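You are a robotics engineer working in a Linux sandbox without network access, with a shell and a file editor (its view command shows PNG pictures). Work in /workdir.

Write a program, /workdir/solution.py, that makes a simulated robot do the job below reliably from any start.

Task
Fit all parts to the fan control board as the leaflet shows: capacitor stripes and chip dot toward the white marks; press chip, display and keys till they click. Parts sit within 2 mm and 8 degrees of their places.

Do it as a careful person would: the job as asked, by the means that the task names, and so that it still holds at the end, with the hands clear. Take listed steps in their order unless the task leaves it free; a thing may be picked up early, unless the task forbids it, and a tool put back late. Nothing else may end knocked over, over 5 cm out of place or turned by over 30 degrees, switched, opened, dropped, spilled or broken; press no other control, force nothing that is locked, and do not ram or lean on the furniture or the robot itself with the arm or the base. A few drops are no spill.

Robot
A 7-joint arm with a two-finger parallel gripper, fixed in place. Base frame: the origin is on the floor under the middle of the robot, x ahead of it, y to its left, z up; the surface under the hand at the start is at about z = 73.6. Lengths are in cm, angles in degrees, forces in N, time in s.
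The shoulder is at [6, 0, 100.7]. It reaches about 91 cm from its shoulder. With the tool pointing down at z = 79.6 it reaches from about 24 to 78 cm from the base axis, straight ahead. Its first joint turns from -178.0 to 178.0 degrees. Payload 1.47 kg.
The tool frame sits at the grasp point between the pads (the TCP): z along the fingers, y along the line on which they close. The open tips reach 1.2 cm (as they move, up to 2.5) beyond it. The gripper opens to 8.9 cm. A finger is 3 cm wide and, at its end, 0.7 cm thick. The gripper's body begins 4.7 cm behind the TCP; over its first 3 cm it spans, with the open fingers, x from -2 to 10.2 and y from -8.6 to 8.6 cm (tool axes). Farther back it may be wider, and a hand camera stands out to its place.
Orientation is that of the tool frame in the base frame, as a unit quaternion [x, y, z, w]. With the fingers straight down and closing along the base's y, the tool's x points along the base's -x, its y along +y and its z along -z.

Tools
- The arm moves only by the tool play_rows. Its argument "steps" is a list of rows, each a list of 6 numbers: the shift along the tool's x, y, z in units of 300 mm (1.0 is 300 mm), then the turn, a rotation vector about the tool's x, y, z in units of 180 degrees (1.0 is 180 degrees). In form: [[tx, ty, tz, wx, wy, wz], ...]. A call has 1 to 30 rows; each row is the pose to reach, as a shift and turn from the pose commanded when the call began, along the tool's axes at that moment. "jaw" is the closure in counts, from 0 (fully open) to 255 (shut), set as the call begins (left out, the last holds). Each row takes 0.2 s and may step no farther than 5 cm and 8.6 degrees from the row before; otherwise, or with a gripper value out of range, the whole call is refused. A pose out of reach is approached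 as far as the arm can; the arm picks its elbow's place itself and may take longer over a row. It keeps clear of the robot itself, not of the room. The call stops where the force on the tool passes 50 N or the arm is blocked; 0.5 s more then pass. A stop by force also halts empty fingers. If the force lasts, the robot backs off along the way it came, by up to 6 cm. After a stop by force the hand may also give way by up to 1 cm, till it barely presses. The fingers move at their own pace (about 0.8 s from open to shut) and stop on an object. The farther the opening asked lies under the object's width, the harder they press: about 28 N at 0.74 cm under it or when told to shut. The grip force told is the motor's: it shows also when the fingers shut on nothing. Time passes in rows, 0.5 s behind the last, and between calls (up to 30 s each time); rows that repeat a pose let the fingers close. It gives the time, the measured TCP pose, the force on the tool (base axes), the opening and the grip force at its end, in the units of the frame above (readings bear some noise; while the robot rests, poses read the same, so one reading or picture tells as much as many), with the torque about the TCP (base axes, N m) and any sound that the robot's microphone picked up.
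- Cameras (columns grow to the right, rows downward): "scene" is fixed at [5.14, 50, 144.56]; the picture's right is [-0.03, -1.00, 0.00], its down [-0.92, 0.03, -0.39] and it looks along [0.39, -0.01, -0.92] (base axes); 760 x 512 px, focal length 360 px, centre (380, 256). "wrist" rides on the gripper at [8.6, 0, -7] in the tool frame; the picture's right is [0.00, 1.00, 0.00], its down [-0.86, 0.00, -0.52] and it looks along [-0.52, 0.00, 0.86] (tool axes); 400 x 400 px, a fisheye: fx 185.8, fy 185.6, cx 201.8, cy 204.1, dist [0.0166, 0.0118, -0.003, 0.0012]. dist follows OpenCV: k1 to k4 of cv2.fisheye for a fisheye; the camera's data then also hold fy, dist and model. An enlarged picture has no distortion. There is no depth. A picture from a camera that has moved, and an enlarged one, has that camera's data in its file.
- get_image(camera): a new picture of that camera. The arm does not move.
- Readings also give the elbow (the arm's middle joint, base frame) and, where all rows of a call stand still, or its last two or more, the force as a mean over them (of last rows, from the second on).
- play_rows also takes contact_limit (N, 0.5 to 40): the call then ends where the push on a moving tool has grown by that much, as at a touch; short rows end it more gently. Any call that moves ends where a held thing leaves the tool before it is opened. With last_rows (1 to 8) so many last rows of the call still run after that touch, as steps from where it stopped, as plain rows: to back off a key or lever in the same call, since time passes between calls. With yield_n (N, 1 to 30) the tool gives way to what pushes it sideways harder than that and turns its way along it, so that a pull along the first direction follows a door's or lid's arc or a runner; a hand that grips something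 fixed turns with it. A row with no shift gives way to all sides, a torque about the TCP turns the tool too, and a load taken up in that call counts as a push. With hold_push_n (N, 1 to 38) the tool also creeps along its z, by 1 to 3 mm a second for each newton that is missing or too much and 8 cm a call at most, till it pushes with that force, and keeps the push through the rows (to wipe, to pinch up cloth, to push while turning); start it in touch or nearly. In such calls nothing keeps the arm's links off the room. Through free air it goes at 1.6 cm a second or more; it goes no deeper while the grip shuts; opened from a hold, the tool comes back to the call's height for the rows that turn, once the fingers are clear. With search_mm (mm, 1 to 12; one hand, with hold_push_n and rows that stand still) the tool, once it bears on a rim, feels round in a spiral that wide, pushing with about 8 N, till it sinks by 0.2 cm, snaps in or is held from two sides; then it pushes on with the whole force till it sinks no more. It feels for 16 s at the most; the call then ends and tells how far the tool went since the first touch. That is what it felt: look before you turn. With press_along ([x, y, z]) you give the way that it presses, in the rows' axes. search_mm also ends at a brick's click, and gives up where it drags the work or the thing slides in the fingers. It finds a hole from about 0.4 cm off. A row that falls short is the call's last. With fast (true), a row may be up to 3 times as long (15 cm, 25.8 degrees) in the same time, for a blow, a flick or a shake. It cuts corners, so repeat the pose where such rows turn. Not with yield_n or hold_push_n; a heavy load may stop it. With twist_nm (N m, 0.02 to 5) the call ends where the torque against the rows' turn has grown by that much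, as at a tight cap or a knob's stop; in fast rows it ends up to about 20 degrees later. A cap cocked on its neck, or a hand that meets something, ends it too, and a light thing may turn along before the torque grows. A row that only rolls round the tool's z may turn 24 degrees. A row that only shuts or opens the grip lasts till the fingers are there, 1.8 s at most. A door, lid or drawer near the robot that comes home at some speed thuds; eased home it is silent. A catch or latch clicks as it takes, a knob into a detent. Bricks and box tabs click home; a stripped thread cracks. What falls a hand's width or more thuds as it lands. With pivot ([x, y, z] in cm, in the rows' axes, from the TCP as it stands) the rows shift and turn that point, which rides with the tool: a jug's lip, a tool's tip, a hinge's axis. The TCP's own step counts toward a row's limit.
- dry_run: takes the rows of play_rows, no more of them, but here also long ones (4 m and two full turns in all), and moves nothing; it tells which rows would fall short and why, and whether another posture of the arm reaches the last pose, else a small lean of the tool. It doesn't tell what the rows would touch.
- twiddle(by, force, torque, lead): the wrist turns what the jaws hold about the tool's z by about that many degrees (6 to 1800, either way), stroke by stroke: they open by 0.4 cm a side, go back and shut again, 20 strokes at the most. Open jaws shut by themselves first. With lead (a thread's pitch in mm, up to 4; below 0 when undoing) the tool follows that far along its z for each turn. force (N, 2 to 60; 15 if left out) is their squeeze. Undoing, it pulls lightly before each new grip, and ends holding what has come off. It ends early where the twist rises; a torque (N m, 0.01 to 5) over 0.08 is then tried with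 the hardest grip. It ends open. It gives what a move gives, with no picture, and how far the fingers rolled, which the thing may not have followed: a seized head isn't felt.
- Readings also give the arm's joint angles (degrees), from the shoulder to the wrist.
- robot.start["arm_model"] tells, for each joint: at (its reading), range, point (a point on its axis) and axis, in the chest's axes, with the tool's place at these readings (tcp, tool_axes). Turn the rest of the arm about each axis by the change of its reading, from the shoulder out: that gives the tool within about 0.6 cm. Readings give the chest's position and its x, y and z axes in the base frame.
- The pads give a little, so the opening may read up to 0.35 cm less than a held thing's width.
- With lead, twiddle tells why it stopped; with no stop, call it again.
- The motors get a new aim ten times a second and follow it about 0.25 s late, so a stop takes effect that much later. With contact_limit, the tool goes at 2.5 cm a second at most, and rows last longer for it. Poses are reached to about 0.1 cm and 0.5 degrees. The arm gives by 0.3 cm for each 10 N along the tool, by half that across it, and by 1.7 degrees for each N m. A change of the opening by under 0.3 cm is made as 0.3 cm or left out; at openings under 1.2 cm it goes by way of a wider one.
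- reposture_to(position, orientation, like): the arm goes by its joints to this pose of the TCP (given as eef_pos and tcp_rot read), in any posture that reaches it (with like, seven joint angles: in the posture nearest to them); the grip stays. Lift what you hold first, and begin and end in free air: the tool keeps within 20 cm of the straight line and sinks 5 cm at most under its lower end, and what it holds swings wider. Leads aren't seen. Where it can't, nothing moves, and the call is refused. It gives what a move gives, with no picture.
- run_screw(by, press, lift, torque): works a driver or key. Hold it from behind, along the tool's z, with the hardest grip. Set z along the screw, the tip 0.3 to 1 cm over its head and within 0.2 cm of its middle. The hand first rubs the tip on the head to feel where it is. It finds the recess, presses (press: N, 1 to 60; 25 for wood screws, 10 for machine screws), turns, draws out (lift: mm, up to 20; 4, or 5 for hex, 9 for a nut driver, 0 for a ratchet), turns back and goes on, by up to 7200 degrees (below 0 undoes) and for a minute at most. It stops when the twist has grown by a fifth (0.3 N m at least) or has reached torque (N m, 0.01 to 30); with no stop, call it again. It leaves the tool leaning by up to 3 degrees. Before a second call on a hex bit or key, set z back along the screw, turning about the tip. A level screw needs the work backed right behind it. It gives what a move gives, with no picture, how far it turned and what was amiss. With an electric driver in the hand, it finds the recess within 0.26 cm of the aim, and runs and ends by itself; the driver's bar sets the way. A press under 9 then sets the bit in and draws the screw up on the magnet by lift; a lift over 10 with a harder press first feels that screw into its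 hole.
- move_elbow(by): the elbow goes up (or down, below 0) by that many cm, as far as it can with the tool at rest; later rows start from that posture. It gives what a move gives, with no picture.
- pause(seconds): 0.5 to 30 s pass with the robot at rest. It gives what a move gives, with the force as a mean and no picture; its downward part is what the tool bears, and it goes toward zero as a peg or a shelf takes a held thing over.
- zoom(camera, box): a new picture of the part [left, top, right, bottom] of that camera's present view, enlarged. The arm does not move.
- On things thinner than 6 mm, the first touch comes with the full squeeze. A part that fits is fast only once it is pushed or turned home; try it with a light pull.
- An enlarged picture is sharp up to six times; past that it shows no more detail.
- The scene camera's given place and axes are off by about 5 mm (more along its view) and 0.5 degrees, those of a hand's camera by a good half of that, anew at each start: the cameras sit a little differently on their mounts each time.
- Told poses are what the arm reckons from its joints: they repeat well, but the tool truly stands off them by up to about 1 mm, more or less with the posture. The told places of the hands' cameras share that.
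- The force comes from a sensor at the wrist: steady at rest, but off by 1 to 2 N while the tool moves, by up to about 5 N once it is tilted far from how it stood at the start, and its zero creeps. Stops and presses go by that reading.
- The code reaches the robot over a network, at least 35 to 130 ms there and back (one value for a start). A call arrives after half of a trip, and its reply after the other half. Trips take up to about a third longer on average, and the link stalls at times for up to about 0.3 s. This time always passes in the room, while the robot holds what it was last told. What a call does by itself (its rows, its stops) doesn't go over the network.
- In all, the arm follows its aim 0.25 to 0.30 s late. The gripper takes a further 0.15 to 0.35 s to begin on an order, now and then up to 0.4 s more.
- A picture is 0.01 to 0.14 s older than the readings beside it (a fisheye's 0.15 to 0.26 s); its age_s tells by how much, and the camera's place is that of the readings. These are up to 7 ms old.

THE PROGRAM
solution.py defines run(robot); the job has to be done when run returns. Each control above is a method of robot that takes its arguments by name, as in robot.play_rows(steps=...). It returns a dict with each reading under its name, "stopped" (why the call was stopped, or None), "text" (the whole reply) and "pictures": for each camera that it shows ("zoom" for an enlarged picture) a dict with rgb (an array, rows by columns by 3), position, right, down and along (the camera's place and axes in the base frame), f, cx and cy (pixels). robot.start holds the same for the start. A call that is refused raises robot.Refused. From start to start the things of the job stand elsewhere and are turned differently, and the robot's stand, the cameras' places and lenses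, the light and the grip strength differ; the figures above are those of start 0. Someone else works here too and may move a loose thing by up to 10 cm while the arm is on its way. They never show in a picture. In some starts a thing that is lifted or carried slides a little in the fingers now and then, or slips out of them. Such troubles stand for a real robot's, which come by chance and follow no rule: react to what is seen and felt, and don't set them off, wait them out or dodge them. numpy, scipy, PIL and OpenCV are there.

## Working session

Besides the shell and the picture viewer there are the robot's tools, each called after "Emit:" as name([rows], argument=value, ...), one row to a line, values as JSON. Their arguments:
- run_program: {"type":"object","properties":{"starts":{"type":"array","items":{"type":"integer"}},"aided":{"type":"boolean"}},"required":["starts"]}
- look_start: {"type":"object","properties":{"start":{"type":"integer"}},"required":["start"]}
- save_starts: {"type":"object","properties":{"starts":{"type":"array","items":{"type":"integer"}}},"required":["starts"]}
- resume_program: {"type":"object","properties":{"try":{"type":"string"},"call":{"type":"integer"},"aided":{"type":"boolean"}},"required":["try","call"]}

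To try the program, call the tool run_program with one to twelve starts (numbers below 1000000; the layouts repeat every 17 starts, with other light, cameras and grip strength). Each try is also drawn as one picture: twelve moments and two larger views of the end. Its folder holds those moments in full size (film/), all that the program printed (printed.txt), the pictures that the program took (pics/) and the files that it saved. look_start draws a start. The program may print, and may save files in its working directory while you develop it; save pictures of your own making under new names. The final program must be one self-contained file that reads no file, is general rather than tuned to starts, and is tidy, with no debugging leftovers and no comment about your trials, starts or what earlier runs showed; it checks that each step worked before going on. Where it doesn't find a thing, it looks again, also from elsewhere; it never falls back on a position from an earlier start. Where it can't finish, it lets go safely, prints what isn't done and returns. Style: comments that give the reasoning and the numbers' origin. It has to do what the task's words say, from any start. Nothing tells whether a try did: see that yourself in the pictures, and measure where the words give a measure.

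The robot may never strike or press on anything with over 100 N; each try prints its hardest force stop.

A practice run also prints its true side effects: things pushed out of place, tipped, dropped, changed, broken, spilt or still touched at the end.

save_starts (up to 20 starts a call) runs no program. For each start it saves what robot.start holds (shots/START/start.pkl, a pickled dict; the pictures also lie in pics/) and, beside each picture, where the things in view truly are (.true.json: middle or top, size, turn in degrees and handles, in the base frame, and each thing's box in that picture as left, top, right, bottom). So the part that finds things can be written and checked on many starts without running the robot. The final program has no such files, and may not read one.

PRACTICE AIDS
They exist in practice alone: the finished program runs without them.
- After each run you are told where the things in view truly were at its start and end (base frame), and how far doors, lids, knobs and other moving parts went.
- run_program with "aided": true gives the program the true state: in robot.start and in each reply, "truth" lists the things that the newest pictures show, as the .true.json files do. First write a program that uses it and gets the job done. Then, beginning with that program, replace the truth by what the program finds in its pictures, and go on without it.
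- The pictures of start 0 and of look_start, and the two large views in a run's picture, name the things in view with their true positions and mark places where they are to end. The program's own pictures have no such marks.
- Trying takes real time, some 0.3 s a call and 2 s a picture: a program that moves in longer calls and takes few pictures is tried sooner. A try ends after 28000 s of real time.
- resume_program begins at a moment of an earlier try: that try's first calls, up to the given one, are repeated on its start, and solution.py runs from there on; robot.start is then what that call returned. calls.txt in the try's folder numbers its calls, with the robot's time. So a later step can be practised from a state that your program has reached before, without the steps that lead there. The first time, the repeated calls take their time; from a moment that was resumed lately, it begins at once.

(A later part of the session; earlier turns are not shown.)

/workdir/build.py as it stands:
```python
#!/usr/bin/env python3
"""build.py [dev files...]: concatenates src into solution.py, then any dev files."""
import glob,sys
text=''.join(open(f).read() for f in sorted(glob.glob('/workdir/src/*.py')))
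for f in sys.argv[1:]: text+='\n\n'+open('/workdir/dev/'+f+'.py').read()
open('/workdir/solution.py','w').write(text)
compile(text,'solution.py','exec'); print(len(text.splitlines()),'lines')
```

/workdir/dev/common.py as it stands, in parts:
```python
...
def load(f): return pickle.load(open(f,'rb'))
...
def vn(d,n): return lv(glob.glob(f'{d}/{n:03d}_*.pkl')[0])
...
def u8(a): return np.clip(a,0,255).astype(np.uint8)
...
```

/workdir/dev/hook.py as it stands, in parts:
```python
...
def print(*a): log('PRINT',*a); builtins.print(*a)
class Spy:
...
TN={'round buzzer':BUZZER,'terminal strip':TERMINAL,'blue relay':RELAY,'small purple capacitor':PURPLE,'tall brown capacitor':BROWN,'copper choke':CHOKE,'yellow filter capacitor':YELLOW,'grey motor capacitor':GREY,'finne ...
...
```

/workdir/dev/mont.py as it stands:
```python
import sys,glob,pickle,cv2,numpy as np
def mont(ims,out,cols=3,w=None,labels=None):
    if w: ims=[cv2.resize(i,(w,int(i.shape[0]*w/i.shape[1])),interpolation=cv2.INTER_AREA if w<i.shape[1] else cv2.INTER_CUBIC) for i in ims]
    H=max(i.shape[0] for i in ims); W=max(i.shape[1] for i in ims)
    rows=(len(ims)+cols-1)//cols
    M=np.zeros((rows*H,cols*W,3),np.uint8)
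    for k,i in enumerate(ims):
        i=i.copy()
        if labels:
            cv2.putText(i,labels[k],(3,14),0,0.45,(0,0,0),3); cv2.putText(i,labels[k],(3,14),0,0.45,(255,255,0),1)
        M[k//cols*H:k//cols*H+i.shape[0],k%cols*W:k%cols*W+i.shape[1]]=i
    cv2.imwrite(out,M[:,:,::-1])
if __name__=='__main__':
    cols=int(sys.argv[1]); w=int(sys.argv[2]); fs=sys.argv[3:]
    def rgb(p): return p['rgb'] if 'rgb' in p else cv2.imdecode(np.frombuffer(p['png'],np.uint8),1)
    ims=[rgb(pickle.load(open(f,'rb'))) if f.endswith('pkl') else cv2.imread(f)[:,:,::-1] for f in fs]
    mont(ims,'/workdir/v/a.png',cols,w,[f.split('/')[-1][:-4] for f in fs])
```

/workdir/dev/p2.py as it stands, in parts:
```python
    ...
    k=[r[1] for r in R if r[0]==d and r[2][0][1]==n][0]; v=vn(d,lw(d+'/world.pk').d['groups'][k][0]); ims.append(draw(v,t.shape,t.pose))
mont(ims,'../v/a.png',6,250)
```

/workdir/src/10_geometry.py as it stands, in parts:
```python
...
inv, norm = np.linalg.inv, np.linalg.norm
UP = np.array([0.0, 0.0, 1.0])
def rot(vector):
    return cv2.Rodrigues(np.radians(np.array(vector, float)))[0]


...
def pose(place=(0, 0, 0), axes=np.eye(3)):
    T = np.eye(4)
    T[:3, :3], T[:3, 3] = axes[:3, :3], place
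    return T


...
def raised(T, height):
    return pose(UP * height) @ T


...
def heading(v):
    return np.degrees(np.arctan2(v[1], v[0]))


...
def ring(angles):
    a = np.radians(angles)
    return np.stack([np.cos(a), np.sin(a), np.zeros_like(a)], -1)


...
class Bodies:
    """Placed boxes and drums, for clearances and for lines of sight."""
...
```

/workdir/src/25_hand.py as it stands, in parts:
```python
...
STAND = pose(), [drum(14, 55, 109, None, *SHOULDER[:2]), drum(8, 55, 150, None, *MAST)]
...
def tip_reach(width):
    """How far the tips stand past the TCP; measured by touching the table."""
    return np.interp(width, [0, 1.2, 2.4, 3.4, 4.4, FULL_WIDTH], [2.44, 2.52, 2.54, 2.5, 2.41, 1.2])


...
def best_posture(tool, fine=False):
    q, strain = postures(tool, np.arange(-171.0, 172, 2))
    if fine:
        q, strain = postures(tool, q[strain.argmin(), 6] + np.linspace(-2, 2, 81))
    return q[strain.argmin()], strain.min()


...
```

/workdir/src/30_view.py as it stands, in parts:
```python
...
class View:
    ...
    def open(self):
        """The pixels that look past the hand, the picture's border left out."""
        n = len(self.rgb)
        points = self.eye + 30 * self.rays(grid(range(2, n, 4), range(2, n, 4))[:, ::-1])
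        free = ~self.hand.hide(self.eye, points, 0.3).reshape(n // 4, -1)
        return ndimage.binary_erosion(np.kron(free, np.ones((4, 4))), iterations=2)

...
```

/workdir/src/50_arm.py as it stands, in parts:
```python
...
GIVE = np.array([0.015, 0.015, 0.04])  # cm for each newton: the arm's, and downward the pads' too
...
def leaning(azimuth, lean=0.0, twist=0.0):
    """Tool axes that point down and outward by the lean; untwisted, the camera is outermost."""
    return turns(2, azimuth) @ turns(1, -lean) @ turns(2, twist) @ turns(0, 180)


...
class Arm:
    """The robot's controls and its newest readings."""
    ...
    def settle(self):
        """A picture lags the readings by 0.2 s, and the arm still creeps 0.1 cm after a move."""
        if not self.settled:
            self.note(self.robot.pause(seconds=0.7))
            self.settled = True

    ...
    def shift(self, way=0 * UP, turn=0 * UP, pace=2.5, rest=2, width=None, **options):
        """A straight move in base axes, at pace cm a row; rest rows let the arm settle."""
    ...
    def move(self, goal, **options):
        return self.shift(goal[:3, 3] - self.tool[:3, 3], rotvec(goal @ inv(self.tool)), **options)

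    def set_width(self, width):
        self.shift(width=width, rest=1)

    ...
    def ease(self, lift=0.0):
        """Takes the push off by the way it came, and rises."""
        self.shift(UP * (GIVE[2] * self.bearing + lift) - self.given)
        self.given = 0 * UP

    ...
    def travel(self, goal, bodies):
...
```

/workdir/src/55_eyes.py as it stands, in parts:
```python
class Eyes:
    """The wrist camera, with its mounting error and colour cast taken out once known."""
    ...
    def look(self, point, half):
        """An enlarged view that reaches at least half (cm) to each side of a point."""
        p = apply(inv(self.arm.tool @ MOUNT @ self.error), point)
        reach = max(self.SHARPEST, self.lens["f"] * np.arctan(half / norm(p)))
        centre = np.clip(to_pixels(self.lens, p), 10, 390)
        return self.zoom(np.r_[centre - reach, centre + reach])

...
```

```bash
cd /workdir && cat src/60_furniture.py src/62_board.py src/64_patches.py; cat dev/hook.py dev/lg.sh dev/res.py
```

```text
# ---------------------------------------------------------------------------
# Finding the pads, the board and the leaflet in wide views (about 2 pixels per cm)
# ---------------------------------------------------------------------------

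PAD_SPACING = 52


def pink(rgb):
    return tones(rgb) @ np.float32([-0.5, 3, 4])


def orange(rgb):
    return tones(rgb) @ np.float32([0, 2, -1.5])


def printed(rgb):
    """Dark print on a pale ground."""
    paper = tones(cv2.morphologyEx(rgb, cv2.MORPH_CLOSE, np.ones((7, 7))))
    return paper @ np.float32([1, -2, 2]) + np.minimum(8 * (paper - tones(rgb))[..., 0], 2.5)


def plain(rgb):
    """Bright and even, as neither the floor nor the shade beside the table is."""
    return 2 * tones(cv2.morphologyEx(rgb, cv2.MORPH_OPEN, np.ones((9, 9))))[..., 0]


def level_poses(frame, places, yaws):
    """Every pairing of places (x, y) and yaws in a frame."""
    T = np.tile(np.eye(4), (len(places), len(yaws), 1, 1))
    T[..., :3, :3], T[..., :2, 3] = turns(2, yaws), places[:, None]
    return frame @ T.reshape(-1, 4, 4)


def outline_scores(views, trait, shape, poses, gap):
    """For each pose: how much more of a trait lies just inside the shape's top than around it."""
    face, out = shape.solids[0], ring(np.repeat([0, 90, 180, 270], 4))
    along = np.cross(UP, out) * np.tile(spaced(1, 0.5), 4)[:, None]
    rim = face.centre + (UP + out + along) * face.half
    points = np.vstack([rim - gap * out, rim + gap * out])
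    images = [np.where(view.open, blur(trait(view.rgb), gap), np.float32("nan")) for view in views]
    scores = []
    for some in np.array_split(poses, len(poses) // 9000 + 1):
        placed = points @ some[:, :3, :3].transpose(0, 2, 1) + some[:, None, :3, 3]
        total = count = 0
        for view, image in zip(views, images):
            inside, outside = np.split(sample(image, np.clip(view.project(placed), -9, 9999)), 2, 1)
            total = total + np.nan_to_num(np.tanh(inside - outside))
            count = count + np.isfinite(inside - outside)
        sides = (total / np.maximum(count, 1)).reshape(-1, 4, 4).mean(2)
        scores.append(0.7 * sides.mean(1) + 0.3 * sides.min(1))
    return np.concatenate(scores)


def find_outline(views, trait, shape, poses, stance=np.eye(4)):
    """A big flat thing's pose and score: the likeliest rough poses are fitted to the edges."""
    scores = outline_scores(views, trait, shape, poses @ stance, 2.0)
    steps, found = np.arange(-2, 2.1, 0.5), []
    for _ in range(5):
        rough = poses[scores.argmax()]
        scores[norm((poses - rough)[:, :2] * [15, 0, 0, 1], axis=(1, 2)) < 3.5] = -1
        near = level_poses(rough, grid(steps, steps), np.arange(-4.5, 5, 1.5)) @ stance
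        X = near[outline_scores(views, trait, shape, near, 1.0).argmax()]
        X = refine(shape, X, views, [2, 2, 0.5, 0.01, 0.01, 5], reach=shape.pitch * 1.2)
        found.append((X, outline_scores(views, trait, shape, X[None], 1.5)[0]
                      * edge_support(shape, X, views)))
    return max(found, key=lambda entry: entry[1])


def find_board(views, bench):
    """The board's pose, but for a half turn."""
    steps = np.arange(-16, 17, 2.0)
    board, score = find_outline(views, orange, BOARD, level_poses(
        raised(bench, BOARD_HEIGHT), grid(steps, steps), np.arange(0, 180, 6)))
    if score < 0.1:
        raise Trouble("the board is not in sight")
    return board


def find_furniture(views, height):
    """Poses of the two pads, the board between them, the leaflet behind it and the table."""
    benches = np.concatenate([
        level_poses(pose([*SHOULDER[:2], height]) @ spin(azimuth),
                    grid(np.arange(22, 72, 2.5), [0]), np.arange(-130, -49, 5))
        for azimuth in np.arange(-70, 111, 3)])
    sides = [pose([side * PAD_SPACING / 2, 0, 0]) for side in (-1, 1)]
    scores = [outline_scores(views, pink, PAD, benches @ side, 2.0) for side in sides]
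    bench = benches[(sum(scores) + np.minimum(*scores)).argmax()]
    steps = np.arange(-10, 11, 2.0)
    pads, scores = zip(*(find_outline(views, pink, PAD, level_poses(
        bench @ side, grid(steps, steps), np.arange(-24, 25, 6))) for side in sides))
    if min(scores) < 0.12:
        raise Trouble("the two foam pads are not in sight")
    bench = bench_frame(pads)
    leaflet, score = find_outline(views, printed, LEAFLET, level_poses(
        bench, grid(1.5 * steps, steps + 21), np.arange(-24, 25, 4)), LEAFLET_STANCE)
    if score < 0.06:
        raise Trouble("the leaflet is not in sight")
    table, _ = find_outline(views, plain, TABLE, level_poses(
        bench, grid(np.arange(-24, 25, 2), steps + 14), np.arange(-8, 9, 2)))
    return list(pads), find_board(views, bench), leaflet, table


def bench_frame(pads):
    """On the table midway between the pads, x along the table to the right."""
    left, right = (X[:3, 3] for X in pads)
    return pose((left + right) / 2) @ spin(heading(right - left))


# ---------------------------------------------------------------------------
# The board's holes: the finest marks there are, for the board's pose and the camera's
# ---------------------------------------------------------------------------

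def find_holes(view, centre, half):
    """Places, on the level of the centre, of dark dots (0.24 cm) in bright rings (0.38 cm)."""
    scale, n = 40, 11
    flat = view.from_above(centre, half, scale)
    radius = np.hypot(*np.mgrid[-n:n + 1, -n:n + 1]) / scale
    pattern = blur(np.select([radius < 0.12, radius < 0.19], [0, 1], 0.45).astype(np.float32), 1.2)
    match = cv2.matchTemplate(flat.rgb[..., 1].copy(), pattern, cv2.TM_CCOEFF_NORMED)
    match = np.pad(match, n)
    peaks = (match == ndimage.maximum_filter(match, 9)) & (match > 0.7)
    found = []
    for i, j in np.argwhere(peaks & ndimage.minimum_filter(flat.valid, n)):
        cuts = (match[i, j - 1:j + 2], match[i - 1:i + 2, j])
        found.append(np.add([j, i], [(c - a) / (2 * (2 * b - a - c) + 1e-6) for a, b, c in cuts]))
    return flat.on_plane(np.reshape(found, (-1, 2)), centre[2])


def match_holes(board, found, within=0.15):
    """Which of the found holes lie on one of the board's, and on which."""
    gaps = norm(found[:, None] - apply(board, HOLES), axis=2)
    near = gaps.min(1) < within
    return near, gaps.argmin(1)[near]


def align_holes(board, found, reach, yaws=(0,)):
    """The board's pose, shifted within reach and turned by one of the yaws, that explains
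    most of the holes found; and how many it explains."""
    best = (0.0, board)
    for yaw in yaws:
        shifts = (found[:, None] - apply(board @ spin(yaw), HOLES)).reshape(-1, 3)
        shifts = shifts[norm(shifts, axis=1) < reach]
        for votes in np.exp(-(norm(shifts[:, None] - shifts, axis=2) / 0.15) ** 2):
            shift = votes @ shifts / votes.sum()
            score = votes.sum() - 0.5 * norm(shift) / reach
            if score > best[0]:
                best = score, pose(shift) @ board @ spin(yaw)
    return best[1], match_holes(best[1], found)[0].sum()


def settle_board(board, found):
    """The board's place and yaw by least squares; a few close holes barely move the yaw."""
    near, which = match_holes(board, found)
    holes = apply(board, HOLES[which])
    old, new = holes.mean(0), found[near].mean(0)
    a, b = holes - old, found[near] - new
    yaw = np.degrees(np.cross(a, b)[:, 2].sum() / ((a * a).sum() + 5))
    return pose(new) @ spin(yaw) @ pose(-old) @ board


def resect_board(sightings, board):
    """The board's pose, its height too, that explains holes seen from one place."""
    def misses(x):
        return np.concatenate([(view.project(apply(board @ pose(x[:3]) @ spin(x[3]), holes))
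                                - pixels).ravel() for view, pixels, holes in sightings])

    x = least_squares(misses, np.zeros(4), loss="soft_l1").x
    return board @ pose(x[:3]) @ spin(x[3])


def adjust_camera(sightings, board):
    """The camera's mounting error and the board's pose that explain holes seen from all sides.

    The board's height has to be known: from above, it looks the same as the camera's.
    """
    def unpack(x):
        return pose(x[:3], rot(x[3:6])), board @ pose([*x[6:8], 0], rot(x[8:]))

    def misses(x):
        error, B = unpack(x)
        return np.concatenate([(to_pixels(view.lens, apply(inv(view.camera @ error) @ B, holes))
                                - pixels).ravel() for view, pixels, holes in sightings]
                              + [2 * x[:6], 100 * x[8:10]])

    x = least_squares(misses, np.zeros(11), loss="soft_l1").x
    x[8:10] = 0
    return unpack(x)


# ---------------------------------------------------------------------------
# Finding what lies about: patches that differ from the ground in every view of them
# ---------------------------------------------------------------------------

CELL = 0.2
# Differences in tone that count as one unit of contrast. Brightness counts least: shadows.
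CONTRAST = np.float32([0.45, 0.11, 0.18])


def disc(diameter):
    n = max(1, round(diameter)) | 1
    return cv2.getStructuringElement(cv2.MORPH_ELLIPSE, (n, n))


def ground_labels(view, world, screens):
    """For every second pixel: 1 for the table, 2 for foam, 3 for the board, 0 for all else."""
    n = len(view.rgb) // 2
    ways = 200 * view.rays(grid(range(n), range(n))[:, ::-1] * 2 + 0.5)
    share = np.minimum(screens.entries(view.eye, view.eye + ways).min(0), 1)
    heights = (view.eye[2] + share * ways[:, 2] - world.table[2, 3]).reshape(n, n)
    labels = np.zeros((n, n), np.uint8)
    for label, height in enumerate((0, PAD.height, BOARD_HEIGHT), 1):
        level = (np.abs(heights - height) < 0.01) & view.open[::2, ::2]
        labels[cv2.erode(level.astype(np.uint8), disc(3)) > 0] = label
    return labels


def contrast_image(view, labels):
    """How much each pixel differs from the median of its ground within some 4 cm."""
    small = cv2.resize(view.rgb, labels.shape, interpolation=cv2.INTER_AREA)
    # Black and white in equal shares drop out of a median.
    filler = (np.indices(labels.shape).sum(0) % 2 * 255)[..., None]
    ground = np.full_like(small, np.nan)
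    for label in np.unique(labels[labels > 0]):
        mine = labels == label
        mixed = np.where(mine[..., None], np.clip(small, 0, 255), filler).astype(np.uint8)
        ground[mine] = cv2.medianBlur(mixed, 51)[mine]
    ground = cv2.resize(ground, view.rgb.shape[:2], interpolation=cv2.INTER_NEAREST)
    return norm((tones(blur(view.rgb, 0.8)) - tones(ground)) / CONTRAST, axis=2)


def plan_samples(views, images, points):
    """What each image shows at the points; not a number where it shows nothing."""
    return np.array([cv2.remap(image, np.clip(view.project(points), -9, 999).astype(np.float32),
                               None, cv2.INTER_NEAREST, borderValue=np.nan)
                     for view, image in zip(views, images)])


def table_plan(world, cell):
    half = TABLE.half - 1.0
    xs, ys = spaced(half[0], cell), spaced(half[1], cell)
    return apply(world.table, grid(xs, ys, [0])).reshape(len(xs), len(ys), 3)


def find_clutter(views, world):
    """Drums over big things that are bluer than wood, such as a cloth, taken to be heaps."""
    screens, plan, images = Bodies(world.furniture(clutter=False)), table_plan(world, 0.5), []
    for view in views:
        table = np.kron(ground_labels(view, world, screens) == 1, np.ones((2, 2), bool))
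        blue = tones(blur(view.rgb, 1.5)) @ np.float32([-0.15, -1, 1])
        blue = blue > (np.median(blue[table]) if table.any() else 0) + 0.35
        blue = ndimage.binary_fill_holes(ndimage.binary_closing(blue & table, disc(5)))
        images.append(np.where(table, blue, np.nan))
    mask = np.fmin.reduce(plan_samples(views, images, plan + 0.5 * UP)) > 0
    mask = ndimage.binary_fill_holes(ndimage.binary_closing(mask, disc(5)))
    mask = ndimage.binary_propagation(ndimage.binary_erosion(mask, disc(13)),
                                      mask=ndimage.binary_opening(mask, disc(5)))
    depth = 0.5 * ndimage.distance_transform_edt(mask)
    drums, cells = [], apply(inv(world.table), plan)
    for inset, height in ((0.0, 2.5), (1.5, 5.5), (3.5, 8.5)):
        bare = depth > inset + 0.6
        while bare.any():
            # The biggest drum inside the heap that covers the deepest bare cell.
            gaps = norm(cells - cells.reshape(-1, 3)[(depth * bare).argmax()], axis=2)
            k = (depth * (gaps < depth - inset - 0.3)).argmax()
            centre, radius = cells.reshape(-1, 3)[k], depth.flat[k] - inset
            drums.append(drum(2 * radius + 1, 0, height, None, *centre[:2]))
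            bare &= norm(cells - centre, axis=2) > radius + 0.5
    return drums


def find_patches(views, world, on_board):
    """The patches on the table. The board's own marks and glare are among them if asked."""
    screens, plan = Bodies(world.furniture()), table_plan(world, CELL)
    plan[..., 2] = world.floor(plan).reshape(plan.shape[:2])
    labels = [ground_labels(view, world, screens) % (4 if on_board else 3) for view in views]
    images = [contrast_image(*both) for both in zip(views, labels)]
    # Every part fills its plan at this height, also one that stands on its pins.
    samples = plan_samples(views, images, plan + 0.55 * UP)
    contrast = np.nan_to_num(np.fmin.reduce(samples))
    # Closing bridges print and fins; opening drops slits, grain and rims.
    contrast = cv2.morphologyEx(contrast, cv2.MORPH_CLOSE, disc(3))
    contrast = cv2.morphologyEx(contrast, cv2.MORPH_OPEN, np.ones((3, 3)))
    labels, count = ndimage.label(
        contrast > np.maximum(0.9, 0.3 * cv2.dilate(contrast, disc(1.6 / CELL))))
    patches, heaps = [], Bodies([(world.table, world.clutter)])
    for label in range(1, count + 1):
        mine = labels == label
        if 0.6 < mine.sum() * CELL ** 2 < 30:
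            # Slivers are mostly rims of the furniture: every part is over 1 cm across.
            girth = min(1.0, ndimage.distance_transform_edt(mine).max() * CELL / 0.6)
            hem = heaps.distance(plan[mine] + UP).mean() < 1.5
            patches.append(Patch(plan[mine], np.nanmean(samples[:, mine]) * girth ** 2 / (1 + 3 * hem)))
    return patches
# ---- dev hook
import builtins, pickle, time, traceback, sys
np.set_printoptions(precision=2,suppress=True,linewidth=200)
_t0=time.time(); _S=dict(clock=0,n=0,calls=0,truth={},tag='')
def log(*a):
    with open('log.txt','a') as f: builtins.print(f"[{_S['calls']} {_S['clock']:.0f}s/{time.time()-_t0:.0f} v{_S['n']}]",*[round(float(x),2) if isinstance(x,(float,np.floating)) else x for x in a],file=f)
def print(*a): log('PRINT',*a); builtins.print(*a)
class Spy:
    def __init__(s,r): s._r=r; s.start=r.start; s.Refused=r.Refused
    def __getattr__(s,k):
        f=getattr(s._r,k)
        def g(**kw):
            try: r=f(**kw)
            except s.Refused as e: log('REFUSED',k,e,np.array(kw.get('like',[])),np.array(kw.get('position',[]))); raise
            _S['calls']+=1
            _S['clock']=r.get('clock',_S['clock'])
            if r.get('truth'): _S['truth']=r['truth']
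            if k=='reposture_to' and np.abs(np.array(r['joint angles'])-kw['like']).max()>12: log('POSTURE',np.array(kw['like']),r['joint angles'])
            if r.get('heard') or (r.get('stopped') and 'as much as was asked' not in r['stopped']): log('   ',k,'heard',r.get('heard'),'stopped',r.get('stopped'))
            return r
        return g
_zoom=Eyes.zoom
def _z(self,c):
    v=_zoom(self,c); p={k:x for k,x in v.lens.items() if k!='rgb'}; fr=sys._getframe(1)
    while fr.f_code.co_name in('z','look','<listcomp>','<genexpr>'): fr=fr.f_back
    p.update(png=cv2.imencode('.png',v.lens['rgb'])[1].tobytes(),T=self.arm.tool,width=self.arm.width,q=self.arm.joints,error=self.error,gains=self.gains.copy(),truth=_S['truth'],tag=_S['tag'])
    pickle.dump(p,open(f"{_S['n']:03d}_{fr.f_code.co_name}.pkl",'wb')); v.n=_S['n']; _S['v']=v; _S['n']+=1; return v
Eyes.zoom=_z
def dump_world(w,name,**more):
    pickle.dump(dict(pads=w.pads,board=w.board,leaflet=w.leaflet,table=w.table,clutter=[tuple(s) for s in w.clutter],fitted=[(s.name,X) for s,X in w.fitted.values()],things=[(t.score,t.shape.name,t.pose,t.roll_known) for t in w.things],patches=[(p.cells,p.strength) for p in w.patches],**more),open(name+'.pk','wb'))
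TN={'round buzzer':BUZZER,'terminal strip':TERMINAL,'blue relay':RELAY,'small purple capacitor':PURPLE,'tall brown capacitor':BROWN,'copper choke':CHOKE,'yellow filter capacitor':YELLOW,'grey motor capacitor':GREY,'finned board cooler':COOLER,'small transformer':TRANSFORMER,'long chip':CHIP,'two-digit display':DISPLAY,'cream key cap':WHITE_KEY,'red key cap':RED_KEY}
def truth(shape,X,F=None):
    """true centre less the centre at F (or X); tilt; yaw less F's"""
    F=X if F is None else F; m=UP*(shape.height+shape.foot)/2; T=[t for t in _S['truth'] if TN.get(t['name']) is shape]
    if not T: return 'T-'
    t=min(T,key=lambda t:norm(apply(X,m)-t['centre']))
    return f"T{t['centre']-apply(F,m)} tilt {t.get('tilt')}/{angle_between(F[:3,2],UP):.0f} yaw {wrap(t.get('yaw',0)-heading(F[:3,0])):.0f}"
def trace(cls,name,pre=None,post=None):
    f=getattr(cls,name)
    def g(*a,**k):
        if pre: pre(*a,**k)
        r=f(*a,**k)
        if post: post(r,*a,**k)
        return r
    setattr(cls,name,g)
def _fit(s,shape,place): log('=====',shape.name,place); dump_world(s.world,f"w{_S['calls']:04d}",error=s.eyes.error,gains=s.eyes.gains)
trace(Fitter,'fit',_fit)
_ff=Fitter.fit
Fitter.fit=lambda *a:_ff(*a) or True
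def _plan(r,s):
    g,X=r; t=s.thing; tool=t.pose@g.tool; dump_world(s.world,f"p{_S['calls']:04d}",k=s.world.things.index(t))
    log(f"  plan r{norm((t.centre-SHOULDER)[:2]):.0f} t{angle_between(t.pose[:3,2],UP):.0f} ->",'seat' if X is None else f"t{angle_between(X[:3,2],UP):.0f} {X[:3,3]}",f"c{g.cost:.1f} w{g.width:.1f} lean{angle_between(tool[:3,2],-UP):.0f}/{angle_between(((pose() if X is None else X)@g.tool)[:3,2],-UP):.0f} tip{apply(g.tool,UP*tip_reach(g.width)).round(1)} y{g.tool[:3,1]}")
trace(Planner,'plan',None,_plan)
def _c0(s,t): _S['X0']=t.pose
def _c1(r,s,t): log('  confirm',t.centre-apply(_S['X0'],t.shape.middle),'rate',_S['rate'],truth(t.shape,t.pose))
trace(Handler,'confirm',_c0,_c1)
_rate=rate
def rate(*a): _S['rate']=_rate(*a); return _S['rate']
def _l0(s,*a,**k): _S['G0']=s.grip.tool
def _l1(r,s,*a,**k):
    sh=s.shape; X0=s.arm.tool@inv(_S['G0']); X=s.load_pose; A=sliding_axes(s.arm.tool)
    pickle.dump(dict(shape=sh.name,X0=X0,X=X,view=_S['n']-1,a=a,k=k),open(f"h{_S['n']-1:03d}.pk",'wb'))
    log('  load',(apply(X,sh.middle)-apply(X0,sh.middle))@A,(rotvec(X@inv(X0))@A).round(),'w',s.arm.width,s.arm.grip_force,'sup',edge_support(sh,X,[_S['v']],None),truth(sh,X))
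trace(Handler,'look_at_load',_l0,_l1)
def _t0_(s,*a,**k): _S['B0']=s.world.board.copy()
def _t1(r,s,spot=(0,0,0),*a,**k): log('  board',bool(r),apply(s.world.board,spot)-apply(_S['B0'],spot),rotvec(s.world.board@inv(_S['B0']))[2])
trace(Lookout,'track_board',_t0_,_t1); trace(Lookout,'locate_board',_t0_,_t1)
def _sv(r,s,*a): log('survey',len(s.world.patches),'patches',len(s.world.things),'things'); dump_world(s.world,f"s{_S['calls']:04d}")
trace(Lookout,'survey',None,_sv)
_identify=identify
def identify(views,cells,floors,others,shapes):
    m=_identify(views,cells,floors,others,shapes)
    pickle.dump(dict(views=[v.n for v in views],cells=cells,floors=floors,others=others.__dict__,m=(m.score,m.shape and m.shape.name,m.pose,m.way_is_clear)),open(f"i{views[0].n:03d}_{len(views)}_{len(cells)}.pk",'wb'))
    log(' id',[v.n for v in views],cells.mean(0),m.score,*((m.shape.name,m.way_is_clear,truth(m.shape,m.pose)) if m.shape else ()))
    return m
_run=run
def run(robot):
    try: _run(Spy(robot))
    except Exception: log(traceback.format_exc()); builtins.print('CRASH')
    log('end')
_adj=adjust_camera
def adjust_camera(s,b):
    e,B=_adj(s,b)
    log('camera',e[:3,3],rotvec(e),'board',B[:3,3],heading(B[:3,0]),'holes',[len(x[1]) for x in s],'miss',np.array([np.median(norm(to_pixels(v.lens,apply(inv(v.camera@e)@B,h))-p,axis=1))/v.scale(B[:3,3]) for v,p,h in s if len(p)]))
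    return e,B
#!/bin/bash
# lg.sh RUN fromcall tocall [pattern] [width]
awk -v a=$2 -v b=$3 '{n=substr($1,2)+0} n>=a&&n<=b' /workdir/runs/$1/log.txt | grep -v -e POSTURE | grep -E "${4:-.}" | sed -E 's/ [0-9]+s\/[0-9]+ / /; s/; the commanded pose.*//; s/stopped in row [0-9]+: //; s/reposture_to it found no way there; nothing moved//; s/  +/ /g; s/\[ /[/g; s/ \]/]/g; s/(^|[^0-9])0\./\1./g; s/([0-9][0-9]\.[0-9])[0-9]/\1/g; s/ capacitor//' | cut -c2-${5:-130}
def _resume(self):
    d=pickle.load(open(open('/workdir/dev/resume.txt').read().strip(),'rb')); BY={s.name:s for s in PARTS}
    w=World(d['pads'],d['board'],d['leaflet'],d['table']); w.clutter=[Solid(*s) for s in d['clutter']]; w.fitted={min((p for _,p in SEATS),key=lambda p:norm(X[:3,3]-p)):(BY[s],X) for s,X in d['fitted']}
    w.things=[Thing(a,BY[b],c) for a,b,c,e in d['things']]; w.patches=[Patch(*p) for p in d['patches']]
    self.world,self.calibrated=w,True; self.eyes.error,self.eyes.gains=d['error'],d['gains']
    for k in('find_furniture','calibrate','survey'): setattr(self,k,lambda k=k:delattr(self,k))
trace(Lookout,'__init__',None,lambda r,s,*a:_resume(s))
```

```bash
cd /workdir && awk '{n=substr($1,2)+0} n>=1225&&n<=1420' runs/021_start12/log.txt | sed -E 's/ [0-9]+s\/[0-9]+ / /; s/  +/ /g' | cut -c1-190 | head -70; ls runs/021_start12 | grep -v -e pkl -e '\.pk' ; ls runs/021_start12/film
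```

```text
[1225 v370] tap [ 0. -0.04 0.02] [-2.33 -0.26 0.3 ]
[1226 v370] eased [-0.01 -0.04 0.02] [-2.51 -0.35 -0.11]
[1231 v371] board True [-0.02 -0.05 -0. ] 0.04
[1232 v372] seat [0.01 0.04 0.03] 0.49 0.63 T[0.07 0.03 0.03] tilt 0/0 yaw 179
[1236 v372] top [ 0.05 -0.02 0.01]
[1240 v372] pressed [ 0.07 -0.03 -0.01] [-7.94 -3.3 23.49] False
[1242 v372] ===== buzzer (-1.2, -3.6, 0)
[1242 v372] plan r67 t6 -> t25 [34.48 50.33 74.64] c1.3 w1.6 lean2/20 tip[0. 0. 0.3] y[ 1. -0. 0.]
[1246 v373] confirm [-0.01 -0.08 0. ] rate 0.66 T[ 0.02 -0.07 0.02] tilt 7/6 yaw 105
[1254 v374] load [ 0.02 0. -0.02] [-0. 10. -0.] w 1.68 21.5 sup 0.83 T[-0.03 0.01 0.13] tilt 1/4 yaw 111
[1257 v375] load [ 0.12 0.03 -0.06] [ 0. 15. 0.] w 1.68 21.5 sup 0.88 T[-0.19 -0.07 0.14] tilt 12/10 yaw 106
[1270 v378] id [375, 376, 377] [34.35 50.5 74.17] 0.26 chip True T[ 8.5 1.19 -0.09] tilt 179/90 yaw -153
[1279 v381] REFUSED reposture_to it found no way there; nothing moved [-25.87 -46.45 -15.46 148.6 -19.86 44.83 15.2 ] [ 32.87 -26.87 107.6 ]
[1280 v381] REFUSED reposture_to it found no way there; nothing moved [-25.87 -46.45 -15.46 148.6 -19.86 44.83 15.2 ] [ 32.87 -26.87 107.6 ]
[1281 v381] REFUSED reposture_to it found no way there; nothing moved [-25.87 -46.45 -15.46 148.6 -19.86 44.83 15.2 ] [ 32.87 -26.87 107.6 ]
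[1282 v381] REFUSED reposture_to it found no way there; nothing moved [-25.87 -46.45 -15.46 148.6 -19.86 44.83 15.2 ] [ 32.87 -26.87 107.6 ]
[1283 v381] REFUSED reposture_to it found no way there; nothing moved [-25.87 -46.45 -15.46 148.6 -19.86 44.83 15.2 ] [ 32.87 -26.87 107.6 ]
[1284 v381] REFUSED reposture_to it found no way there; nothing moved [-25.87 -46.45 -15.46 148.6 -19.86 44.83 15.2 ] [ 32.87 -26.87 107.6 ]
[1285 v381] REFUSED reposture_to it found no way there; nothing moved [-25.87 -46.45 -15.46 148.6 -19.86 44.83 15.2 ] [ 32.87 -26.87 107.6 ]
[1286 v381] REFUSED reposture_to it found no way there; nothing moved [-25.87 -46.45 -15.46 148.6 -19.86 44.83 15.2 ] [ 32.87 -26.87 107.6 ]
[1287 v381] REFUSED reposture_to it found no way there; nothing moved [-25.87 -46.45 -15.46 148.6 -19.86 44.83 15.2 ] [ 32.87 -26.87 107.6 ]
[1288 v381] REFUSED reposture_to it found no way there; nothing moved [-25.87 -46.45 -15.46 148.6 -19.86 44.83 15.2 ] [ 32.87 -26.87 107.6 ]
[1289 v381] REFUSED reposture_to it found no way there; nothing moved [-25.87 -46.45 -15.46 148.6 -19.86 44.83 15.2 ] [ 32.87 -26.87 107.6 ]
[1290 v381] REFUSED reposture_to it found no way there; nothing moved [-25.87 -46.45 -15.46 148.6 -19.86 44.83 15.2 ] [ 32.87 -26.87 107.6 ]
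[1291 v381] REFUSED reposture_to it found no way there; nothing moved [-25.87 -46.45 -15.46 148.6 -19.86 44.83 15.2 ] [ 32.87 -26.87 107.6 ]
[1292 v381] REFUSED reposture_to it found no way there; nothing moved [-25.87 -46.45 -15.46 148.6 -19.86 44.83 15.2 ] [ 32.87 -26.87 107.6 ]
[1292 v381] PRINT buzzer: the robot finds no way there
[1306 v386] board True [-0.47 0.17 -0. ] -4.2
[1355 v419] survey 19 patches 9 things
[1368 v425] id [419, 421, 423] [45.82 40.43 75.57] 0.72 relay True T[0.01 0. 0.02] tilt 2/0 yaw 1
[1368 v425] id [420, 422, 424] [40.72 42.02 75.57] 0.75 relay True T[0.08 0.05 0. ] tilt 2/0 yaw -1
[1369 v425] POSTURE [ 54.17 -0.87 1.63 129.04 0.03 51.83 -0.05] [35.0, -1.1, 20.8, 129.2, 0.4, 51.6, -0.5]
[1377 v428] id [425, 426, 427] [35.61 43.63 75.57] 0.78 relay True T[0.02 0.03 0.02] tilt 2/0 yaw -0
[1387 v431] id [428, 429, 430] [48.54 46.68 74.9 ] 0.56 yellow capacitor True T[0.05 0.13 0.18] tilt 2/5 yaw 0
[1387 v431] id [428, 429, 430] [49.04 47.67 74.22] 0.35 chip False T[-7.43 5.37 0.1 ] tilt 179/85 yaw 28
[1396 v434] id [428, 429, 430, 431, 432, 433] [49.04 47.67 74.22] 0.21 chip False T[-7.53 5.1 -0.13] tilt 179/90 yaw 28
[1405 v437] id [434, 435, 436] [52.03 58. 74.17] 0.66 choke True T[ 0.04 -0.01 0.12] tilt 90/90 yaw -1
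[1415 v440] id [437, 438, 439] [34.55 49.63 74.17] 0.66 buzzer True T[-0.02 0. 0.06] tilt 12/15 yaw -28
[1415 v440] id [437, 438, 439] [34.55 49.63 74.17] 0.3 chip True T[9.73 5.06 0.12] tilt 179/90 yaw -154
calls.txt
film
film.png
log.txt
pics
printed.txt
solution.py
00_0s.png
01_75s.png
02_157s.png
03_405s.png
04_693s.png
05_950s.png
06_1300s.png
07_1774s.png
08_2300s.png
09_2827s.png
10_3300s.png
11_3680s.png
```

```bash
cd /workdir && sed -n 1240,1262p runs/021_start12/calls.txt | cut -c1-220; ls runs/021_start12/*.pk | grep -E '/[swp][0-9]{4}' | tr '\n' ' ' | sed 's#runs/021_start12/##g'
```

```text
1240 1742.2 s play_rows
1241 1743.4 s play_rows
1242 1745.0 s play_rows
1243 1746.9 s play_rows
1244 1750.6 s reposture_to
1245 1751.9 s pause
1246 1752.0 s zoom
1247 1754.1 s play_rows
1248 1756.0 s play_rows
1249 1757.6 s play_rows
1250 1760.0 s play_rows
1251 1761.4 s play_rows
1252 1762.8 s play_rows
1253 1764.2 s pause
1254 1764.3 s zoom
1255 1766.1 s reposture_to
1256 1767.4 s pause
1257 1767.5 s zoom
1258 1770.4 s play_rows
1259 1771.8 s play_rows
1260 1773.7 s play_rows
1261 1775.7 s reposture_to
1262 1777.0 s pause
p0336.pk p0378.pk p0487.pk p0525.pk p0562.pk p0601.pk p0638.pk p0675.pk p0714.pk p0744.pk p0781.pk p0818.pk p0855.pk p0892.pk p0929.pk p0966.pk p1003.pk p1040.pk p1080.pk p1120.pk p1160.pk p1200.pk p1242.pk p1424.pk p1443.pk p1449.pk p1455.pk p1461.pk p1467.pk p1473.pk p1487.pk p1501.pk p1999.pk p2041.pk p2083.pk p2127.pk p2168.pk p2184.pk p2322.pk p2490.pk p2538.pk p2566.pk p2610.pk s0107.pk s0468.pk s1355.pk w0107.pk w0378.pk w1022.pk w1080.pk w1120.pk w1160.pk w1200.pk w1242.pk w1473.pk w1603.pk w1801.pk w1999.pk w2041.pk w2083.pk w2127.pk w2168.pk w2322.pk w2490.pk w2538.pk w2610.pk 
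```

```bash
cd /workdir && cat dev/common.py | head -50; cat > dev/q1.py <<'E'
from common import *
import pickle,glob
for n in ('s0107','s0468','w1242','s1355','w1999','w2610'):
    d=pickle.load(open(f'../runs/021_start12/{n}.pk','rb'))
    print(n,[(X[:2,3].round(1),round(heading(X[:3,0]))) for X in d['pads']+[d['board'],d['leaflet']]])
last=None
for f in sorted(glob.glob('../runs/021_start12/[0-9]*.pkl'),key=lambda f:int(f.split('/')[-1].split('_')[0])):
    p=pickle.load(open(f,'rb'))
    r=[(t['name'][:9],t['centre'],t.get('yaw')) for t in p['truth'] if 'relay' in t['name'] or 'pad' in t['name'] or 'foam' in t['name']]
    s=str(sorted(r))
    if r and len(r)>=3 and s!=last: print(f.split('/')[-1],s[:200]); last=s
E
cd dev && python3 q1.py | head -40
```

```text
import sys,glob,pickle,time,os,json
os.environ["OMP_NUM_THREADS"]=os.environ["OPENBLAS_NUM_THREADS"]="1"
sys.path.insert(0,'/workdir/dev')
from mont import mont
import numpy as np, cv2
from collections import namedtuple
from functools import cached_property, lru_cache
from itertools import product
from scipy import ndimage
from scipy.optimize import least_squares
from scipy.spatial import ConvexHull
from scipy.spatial.transform import Rotation
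np.set_printoptions(precision=3,suppress=True,linewidth=160)
for _f in sorted(glob.glob('/workdir/src/*.py')): exec(compile(open(_f).read(),_f,'exec'))
def load(f): return pickle.load(open(f,'rb'))
def mkview(p,X=np.eye(4)):
    return View(p['rgb'].astype(np.float32),p,camera_pose(p)@X,Bodies([(p['T'],sum(hand_solids(p['width'])[:2],[]))]))
def draw(v,shape,X,others=None,k=1,im=None,col=(0,255,255)):
    if im is None: im=cv2.resize(np.clip(v.rgb,0,255).astype(np.uint8),None,fx=k,fy=k,interpolation=cv2.INTER_CUBIC)
    P,T=shape.edges(X,v.eye); P=P[v.shows(P,others)]
    for u in v.project(P): cv2.circle(im,tuple(np.round(((u+.5)*k-.5)*16).astype(int).tolist()),10,col,-1,cv2.LINE_AA,4)
    return im
def lv(f):
    p=load(f); p['rgb']=cv2.imdecode(np.frombuffer(p['png'],np.uint8),1)
    v=View(p['rgb']*p['gains'],p,camera_pose(p)@p['error'],Bodies([(p['T'],sum(hand_solids(p['width'])[:2],[]))])); v.n=int(os.path.basename(f)[:3]); v.tool=p['T']; return v
def vn(d,n): return lv(glob.glob(f'{d}/{n:03d}_*.pkl')[0])
BY={s.name:s for s in PARTS}
def lw(f):
    d=load(f); w=World(d['pads'],d['board'],d['leaflet'],d['table']); w.clutter=[Solid(*s) for s in d['clutter']]; w.fitted={min((p for _,p in SEATS),key=lambda p:norm(X[:3,3]-p)):(BY[s],X) for s,X in d['fitted']}
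    w.things=[Thing(a,BY[b],c) for a,b,c,e in d['things']]; w.patches=[Patch(*p) for p in d['patches']]
    w.d=d; return w
NM={'round buzzer':BUZZER,'terminal strip':TERMINAL,'blue relay':RELAY,'small purple capacitor':PURPLE,'tall brown capacitor':BROWN,'copper choke':CHOKE,'yellow filter capacitor':YELLOW,'grey motor capacitor':GREY,'finned board cooler':COOLER,'small transformer':TRANSFORMER,'long chip':CHIP,'two-digit display':DISPLAY,'cream key cap':WHITE_KEY,'red key cap':RED_KEY}
from multiprocessing import Pool
cv2.setNumThreads(1)
def u8(a): return np.clip(a,0,255).astype(np.uint8)
def crop(v,im,c,half=2.0,k=1):
    u=(v.project(c)*k).astype(int); r=int(half*v.scale(c)*k); im=np.pad(im,((r,r),(r,r),(0,0))); return im[u[1]:u[1]+2*r,u[0]:u[0]+2*r]
def lo(I):
    o=Bodies([]); o.__dict__.update(I['others']); return o
def cases(names):
    """(run dir, shape, pose, view numbers, truth)"""
    out=[]
    for d,k,M,rk,T,_ in load('/workdir/dev/id1.pk'):
        if M[0][1] in names and M[0][0]>.42: out.append((d,BY[M[0][1]],M[0][2],load(d+'/world.pk')['groups'][k],T))
    for f in sorted(glob.glob('../runs/*/i*.pk')):
        I=load(f)
        if I['m'][1] in names and I['m'][0]>.42: out.append((os.path.dirname(f),BY[I['m'][1]],I['m'][2],I['views'],None))
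    return out
s0107 [(array([48.8, 34.5]), -87), (array([ 51.5, -18.3]), -87), (array([49.7,  9.5]), -94), (array([66.7, 13.5]), -84)]
s0468 [(array([48.8, 34.5]), -87), (array([ 51.5, -17.9]), -87), (array([49.7,  9.5]), -94), (array([66.7, 13.5]), -84)]
w1242 [(array([48.8, 34.5]), -87), (array([ 51.5, -17.9]), -87), (array([49.7,  9.5]), -94), (array([66.7, 13.5]), -84)]
s1355 [(array([39.8, 39.1]), -26), (array([ 51.5, -17.9]), -87), (array([49.7,  9.5]), -94), (array([66.7, 13.5]), -84)]
w1999 [(array([39.8, 39.1]), -26), (array([ 51.5, -17.9]), -87), (array([49.7,  9.5]), -94), (array([66.7, 13.5]), -84)]
w2610 [(array([39.8, 39.1]), -26), (array([ 51.5, -17.9]), -87), (array([49.7,  9.5]), -94), (array([66.7, 13.5]), -84)]
000_wide_views.pkl [('blue rela', [51.3, 39.9, 76.1], -87.0), ('blue rela', [51.6, 34.7, 76.1], -87.0), ('blue rela', [51.9, 29.4, 76.1], -87.0)]
155_look_at_load.pkl [('blue rela', [51.3, 39.9, 76.1], -87.0), ('blue rela', [51.6, 34.6, 76.1], -87.0), ('blue rela', [51.8, 29.4, 76.1], -87.0)]
373_look_at_load.pkl [('blue rela', [51.4, 39.7, 80.2], -86.0), ('blue rela', [51.8, 34.6, 78.7], -86.0), ('blue rela', [52.2, 29.6, 77.1], -86.0)]
374_look_at_load.pkl [('blue rela', [35.5, 44.1, 79.4], -19.0), ('blue rela', [40.4, 42.5, 78.3], -19.0), ('blue rela', [45.4, 40.8, 77.3], -19.0)]
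375_close_views.pkl [('blue rela', [35.7, 43.8, 76.7], -18.0), ('blue rela', [40.8, 42.2, 76.7], -18.0), ('blue rela', [45.8, 40.6, 76.7], -18.0)]
444_look_at_load.pkl [('blue rela', [35.9, 43.9, 80.2], -16.0), ('blue rela', [40.8, 42.5, 78.6], -15.0), ('blue rela', [45.6, 41.2, 77.0], -16.0)]
445_look_at_load.pkl [('blue rela', [33.4, 62.6, 77.6], 80.0), ('blue rela', [40.8, 59.9, 77.4], 6.0), ('blue rela', [45.1, 65.4, 77.4], -48.0)]
446_confirm.pkl [('blue rela', [31.2, 73.3, 75.0], -33.0), ('blue rela', [42.1, 59.8, 76.9], 2.0), ('blue rela', [50.5, 70.0, 75.0], 158.0)]
```

```bash
cd /workdir && grep -a "buzzer" runs/021_start12/log.txt | head -3 | cut -c1-200; cat > dev/q2.py <<'E'
from common import *
d='../runs/'+sys.argv[1]; ims=[]
for n in sys.argv[4:]:
    v=vn(d,int(n)); im=u8(v.rgb); im=cv2.resize(im,(int(sys.argv[3]),)*2,interpolation=cv2.INTER_AREA); cv2.putText(im,n,(5,20),0,.6,(255,255,0),2); ims.append(im)
c=int(sys.argv[2])
while len(ims)%c: ims.append(0*ims[0])
cv2.imwrite('../v/a.png',np.vstack([np.hstack(ims[i:i+c]) for i in range(0,len(ims),c)])[...,::-1])
E
cd dev; ls ../runs/021_start12/ | grep -E '^(37[0-5]|44[2-6])_'
```

```text
[317 416s/490 v141]  id [138, 139, 140] [56.62 43.23 74.75] 0.64 buzzer True T[ 0.01 -0.05  0.03] tilt 4/6 yaw 108
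[1242 1745s/2199 v372] ===== buzzer (-1.2, -3.6, 0)
[1292 1814s/2319 v381] PRINT buzzer: the robot finds no way there
370_track_board.pkl
371_check_seat.pkl
372_confirm.pkl
373_look_at_load.pkl
374_look_at_load.pkl
375_close_views.pkl
442_close_views.pkl
443_confirm.pkl
444_look_at_load.pkl
445_look_at_load.pkl
446_confirm.pkl
```

```bash
cd /workdir/dev && python3 q2.py 021_start12 4 300 138 139 140 372 373 374 376 377; awk '{n=substr($1,2)+0} n>=1420&&n<=1445' ../runs/021_start12/log.txt | grep -v ' id ' | sed -E 's/ [0-9]+s\/[0-9]+ / /; s/  +/ /g' | cut -c1-170
```

```text
[1424 v443] plan r57 t15 -> t15 [31.6 60.42 76.5 ] c0.8 w1.7 lean5/5 tip[ 0.4 -0.5 -1.4] y[ 0.76 0.65 -0.01]
[1428 v444] confirm [-0.01 -0.04 -0. ] rate 0.71 T[-0.02 0.04 0.06] tilt 12/15 yaw -32
[1436 v445] load [ 0.12 0.04 -0.72] [-0. 4. 0.] w 1.68 16.6 sup 0.87 T[0.03 0.05 0.09] tilt 17/19 yaw -27
[1439 v446] load [-0.01 -0.01 -0.03] [-0. -4. 0.] w 1.68 16.6 sup 0.85 T[-0.04 0.02 0.04] tilt 9/11 yaw -28
[1443 v446] plan r57 t12 -> t12 [31.47 60.32 76.49] c0.8 w1.7 lean5/5 tip[-0.1 -0.6 -1.4] y[ 0.98 -0.17 0.02]
```

View /workdir/v/a.png

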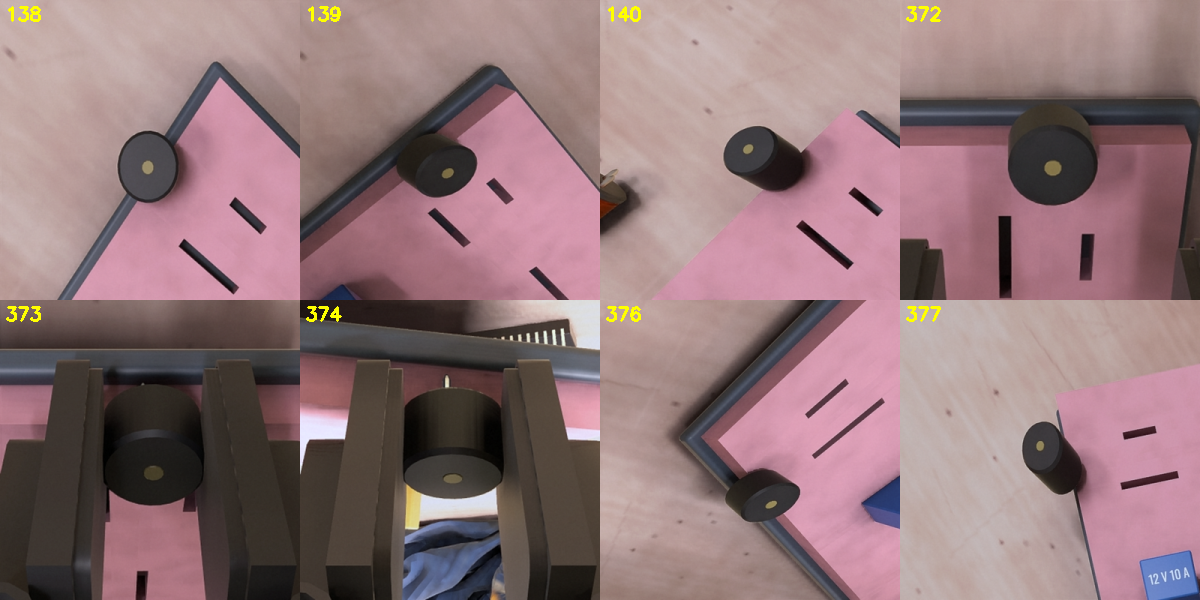

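```bash
cd /workdir && ls shots | tr '\n' ' '; ls shots/10 shots/10/pics; cat > dev/q3.py <<'E'
from common import *
for s in range(17):
    T={}
    for f in glob.glob(f'../shots/{s}/**/*.true.json',recursive=True)+glob.glob(f'../shots/{s+17}/**/*.true.json',recursive=True):
        j=json.load(open(f)); j=j if isinstance(j,list) else j.get('things',j)
        for t in j: T[(t['name'],round(t['centre'][0]),round(t['centre'][1]))]=t if 'centre' in t else None
    print(s,[(t['name'].split()[-2 if 'capac' in t['name'] else -1][:5],*t['centre'][:2],t.get('tilt'),t.get('yaw')) for t in T.values() if any(k in t['name'] for k in('purple','buzzer')) and t.get('tilt',0)<30]) if s in(5,10,11,12,13) else 0
E
cd dev && python3 q3.py 2>&1 | tail -8 | cut -c1-400
```

```text
0 1 10 11 12 13 14 15 16 17 18 19 2 20 21 22 23 24 25 26 27 28 29 3 30 31 32 33 4 5 6 7 8 9 shots/10:
pics
start.pkl

shots/10/pics:
000_scene.json
000_scene.png
000_scene.true.json
000_wrist.json
000_wrist.png
000_wrist.true.json
5 [('buzze', 18.2, 67.1, 0, -166.0), ('purpl', 56.5, 25.4, 0, 138.0), ('purpl', 60.5, 21.9, 0, -42.0)]
10 [('purpl', 55.2, 30.0, 0, -79.0), ('purpl', 60.3, 24.8, 0, -45.0)]
11 [('buzze', 23.6, 76.8, 0, -135.0), ('purpl', 59.8, 32.4, 0, 135.0), ('purpl', 63.6, 28.7, 0, -45.0)]
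12 [('buzze', 56.6, 43.3, 4, 112.0), ('purpl', 54.3, -17.7, 0, 93.0), ('purpl', 54.5, -23.0, 0, -87.0)]
13 [('purpl', 46.1, -21.5, 0, -58.0), ('purpl', 45.9, -28.7, 0, -92.0)]
```

```bash
cd /workdir && cat > dev/x1.py <<'E'
def run(robot):
    robot=Spy(robot); arm=Arm(robot); eyes=Eyes(arm)
    T=robot.start['truth']; 
    C=[('buzz',18.2,67.1,-45),('purple',55.2,30.0,-45),('buzz',23.6,76.8,-45),('buzz',56.6,43.3,-87),('purple',46.1,-21.5,-92)]
    t,dirn=[(t,c[3]) for c in C for t in T if c[0] in t['name'] and norm(np.array(t['centre'][:2])-c[1:3])<1][0]
    shape=TN[t['name']]; base=np.array(t['centre'])-UP*(shape.height+shape.foot)/2
    def near(): 
        eyes.look(arm.tip,6)
        return [(x['name'][-9:-3],x['centre'],x.get('tilt')) for x in sorted(_S['truth'],key=lambda x:norm(np.array(x.get('centre',[0,0,0]))-base))[:2]]
    w=2*shape.half[0]+.05
    tools=[pose(base+UP*(tip_reach(w)+.15),leaning(dirn+a)) for a in (90,-90)]
    tool=min(tools,key=lambda T:best_posture(T)[1])
    arm.set_width(w+1.2); arm.travel(raised(tool,5),Bodies([STAND])); print(near())
    arm.move(raised(tool,1)); arm.move(tool,pace=.2); arm.settle(); arm.zero=arm.force
    def M(): return np.array(robot.pause(seconds=.5)['moment'])*100
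    m0=M()
    arm.set_width(w-.75); print('grip',arm.width,arm.force-arm.zero)
    def lift():
        for d in (.3,.5,.7):
            arm.shift(d*UP,pace=.2); arm.settle(); print(' lift',arm.force-arm.zero,M()-m0)
        print(near())
    lift(); arm.move(tool,pace=.2)
    way=ring(dirn); ax=np.cross(UP,way)
    for k in range(7):
        F=arm.tip+arm.tool[:3,1]*np.sign(arm.tool[:3,1]@way)*(w/2+.7)
        goal=pose(F+UP*GIVE[2]*(arm.bearing-5)+GIVE*(arm.force-arm.zero)*[1,1,0],rot(ax*4))@pose(-F)@arm.tool
        arm.move(goal,pace=.1); print(' lever',4*k+4,(arm.force-arm.zero).round(1),round((M()-m0)@ax),round(F[2]-base[2],2),arm.width)
    print(near()); arm.ease(); lift()
E
python3 build.py hook x1
```

```text
2603 lines
```

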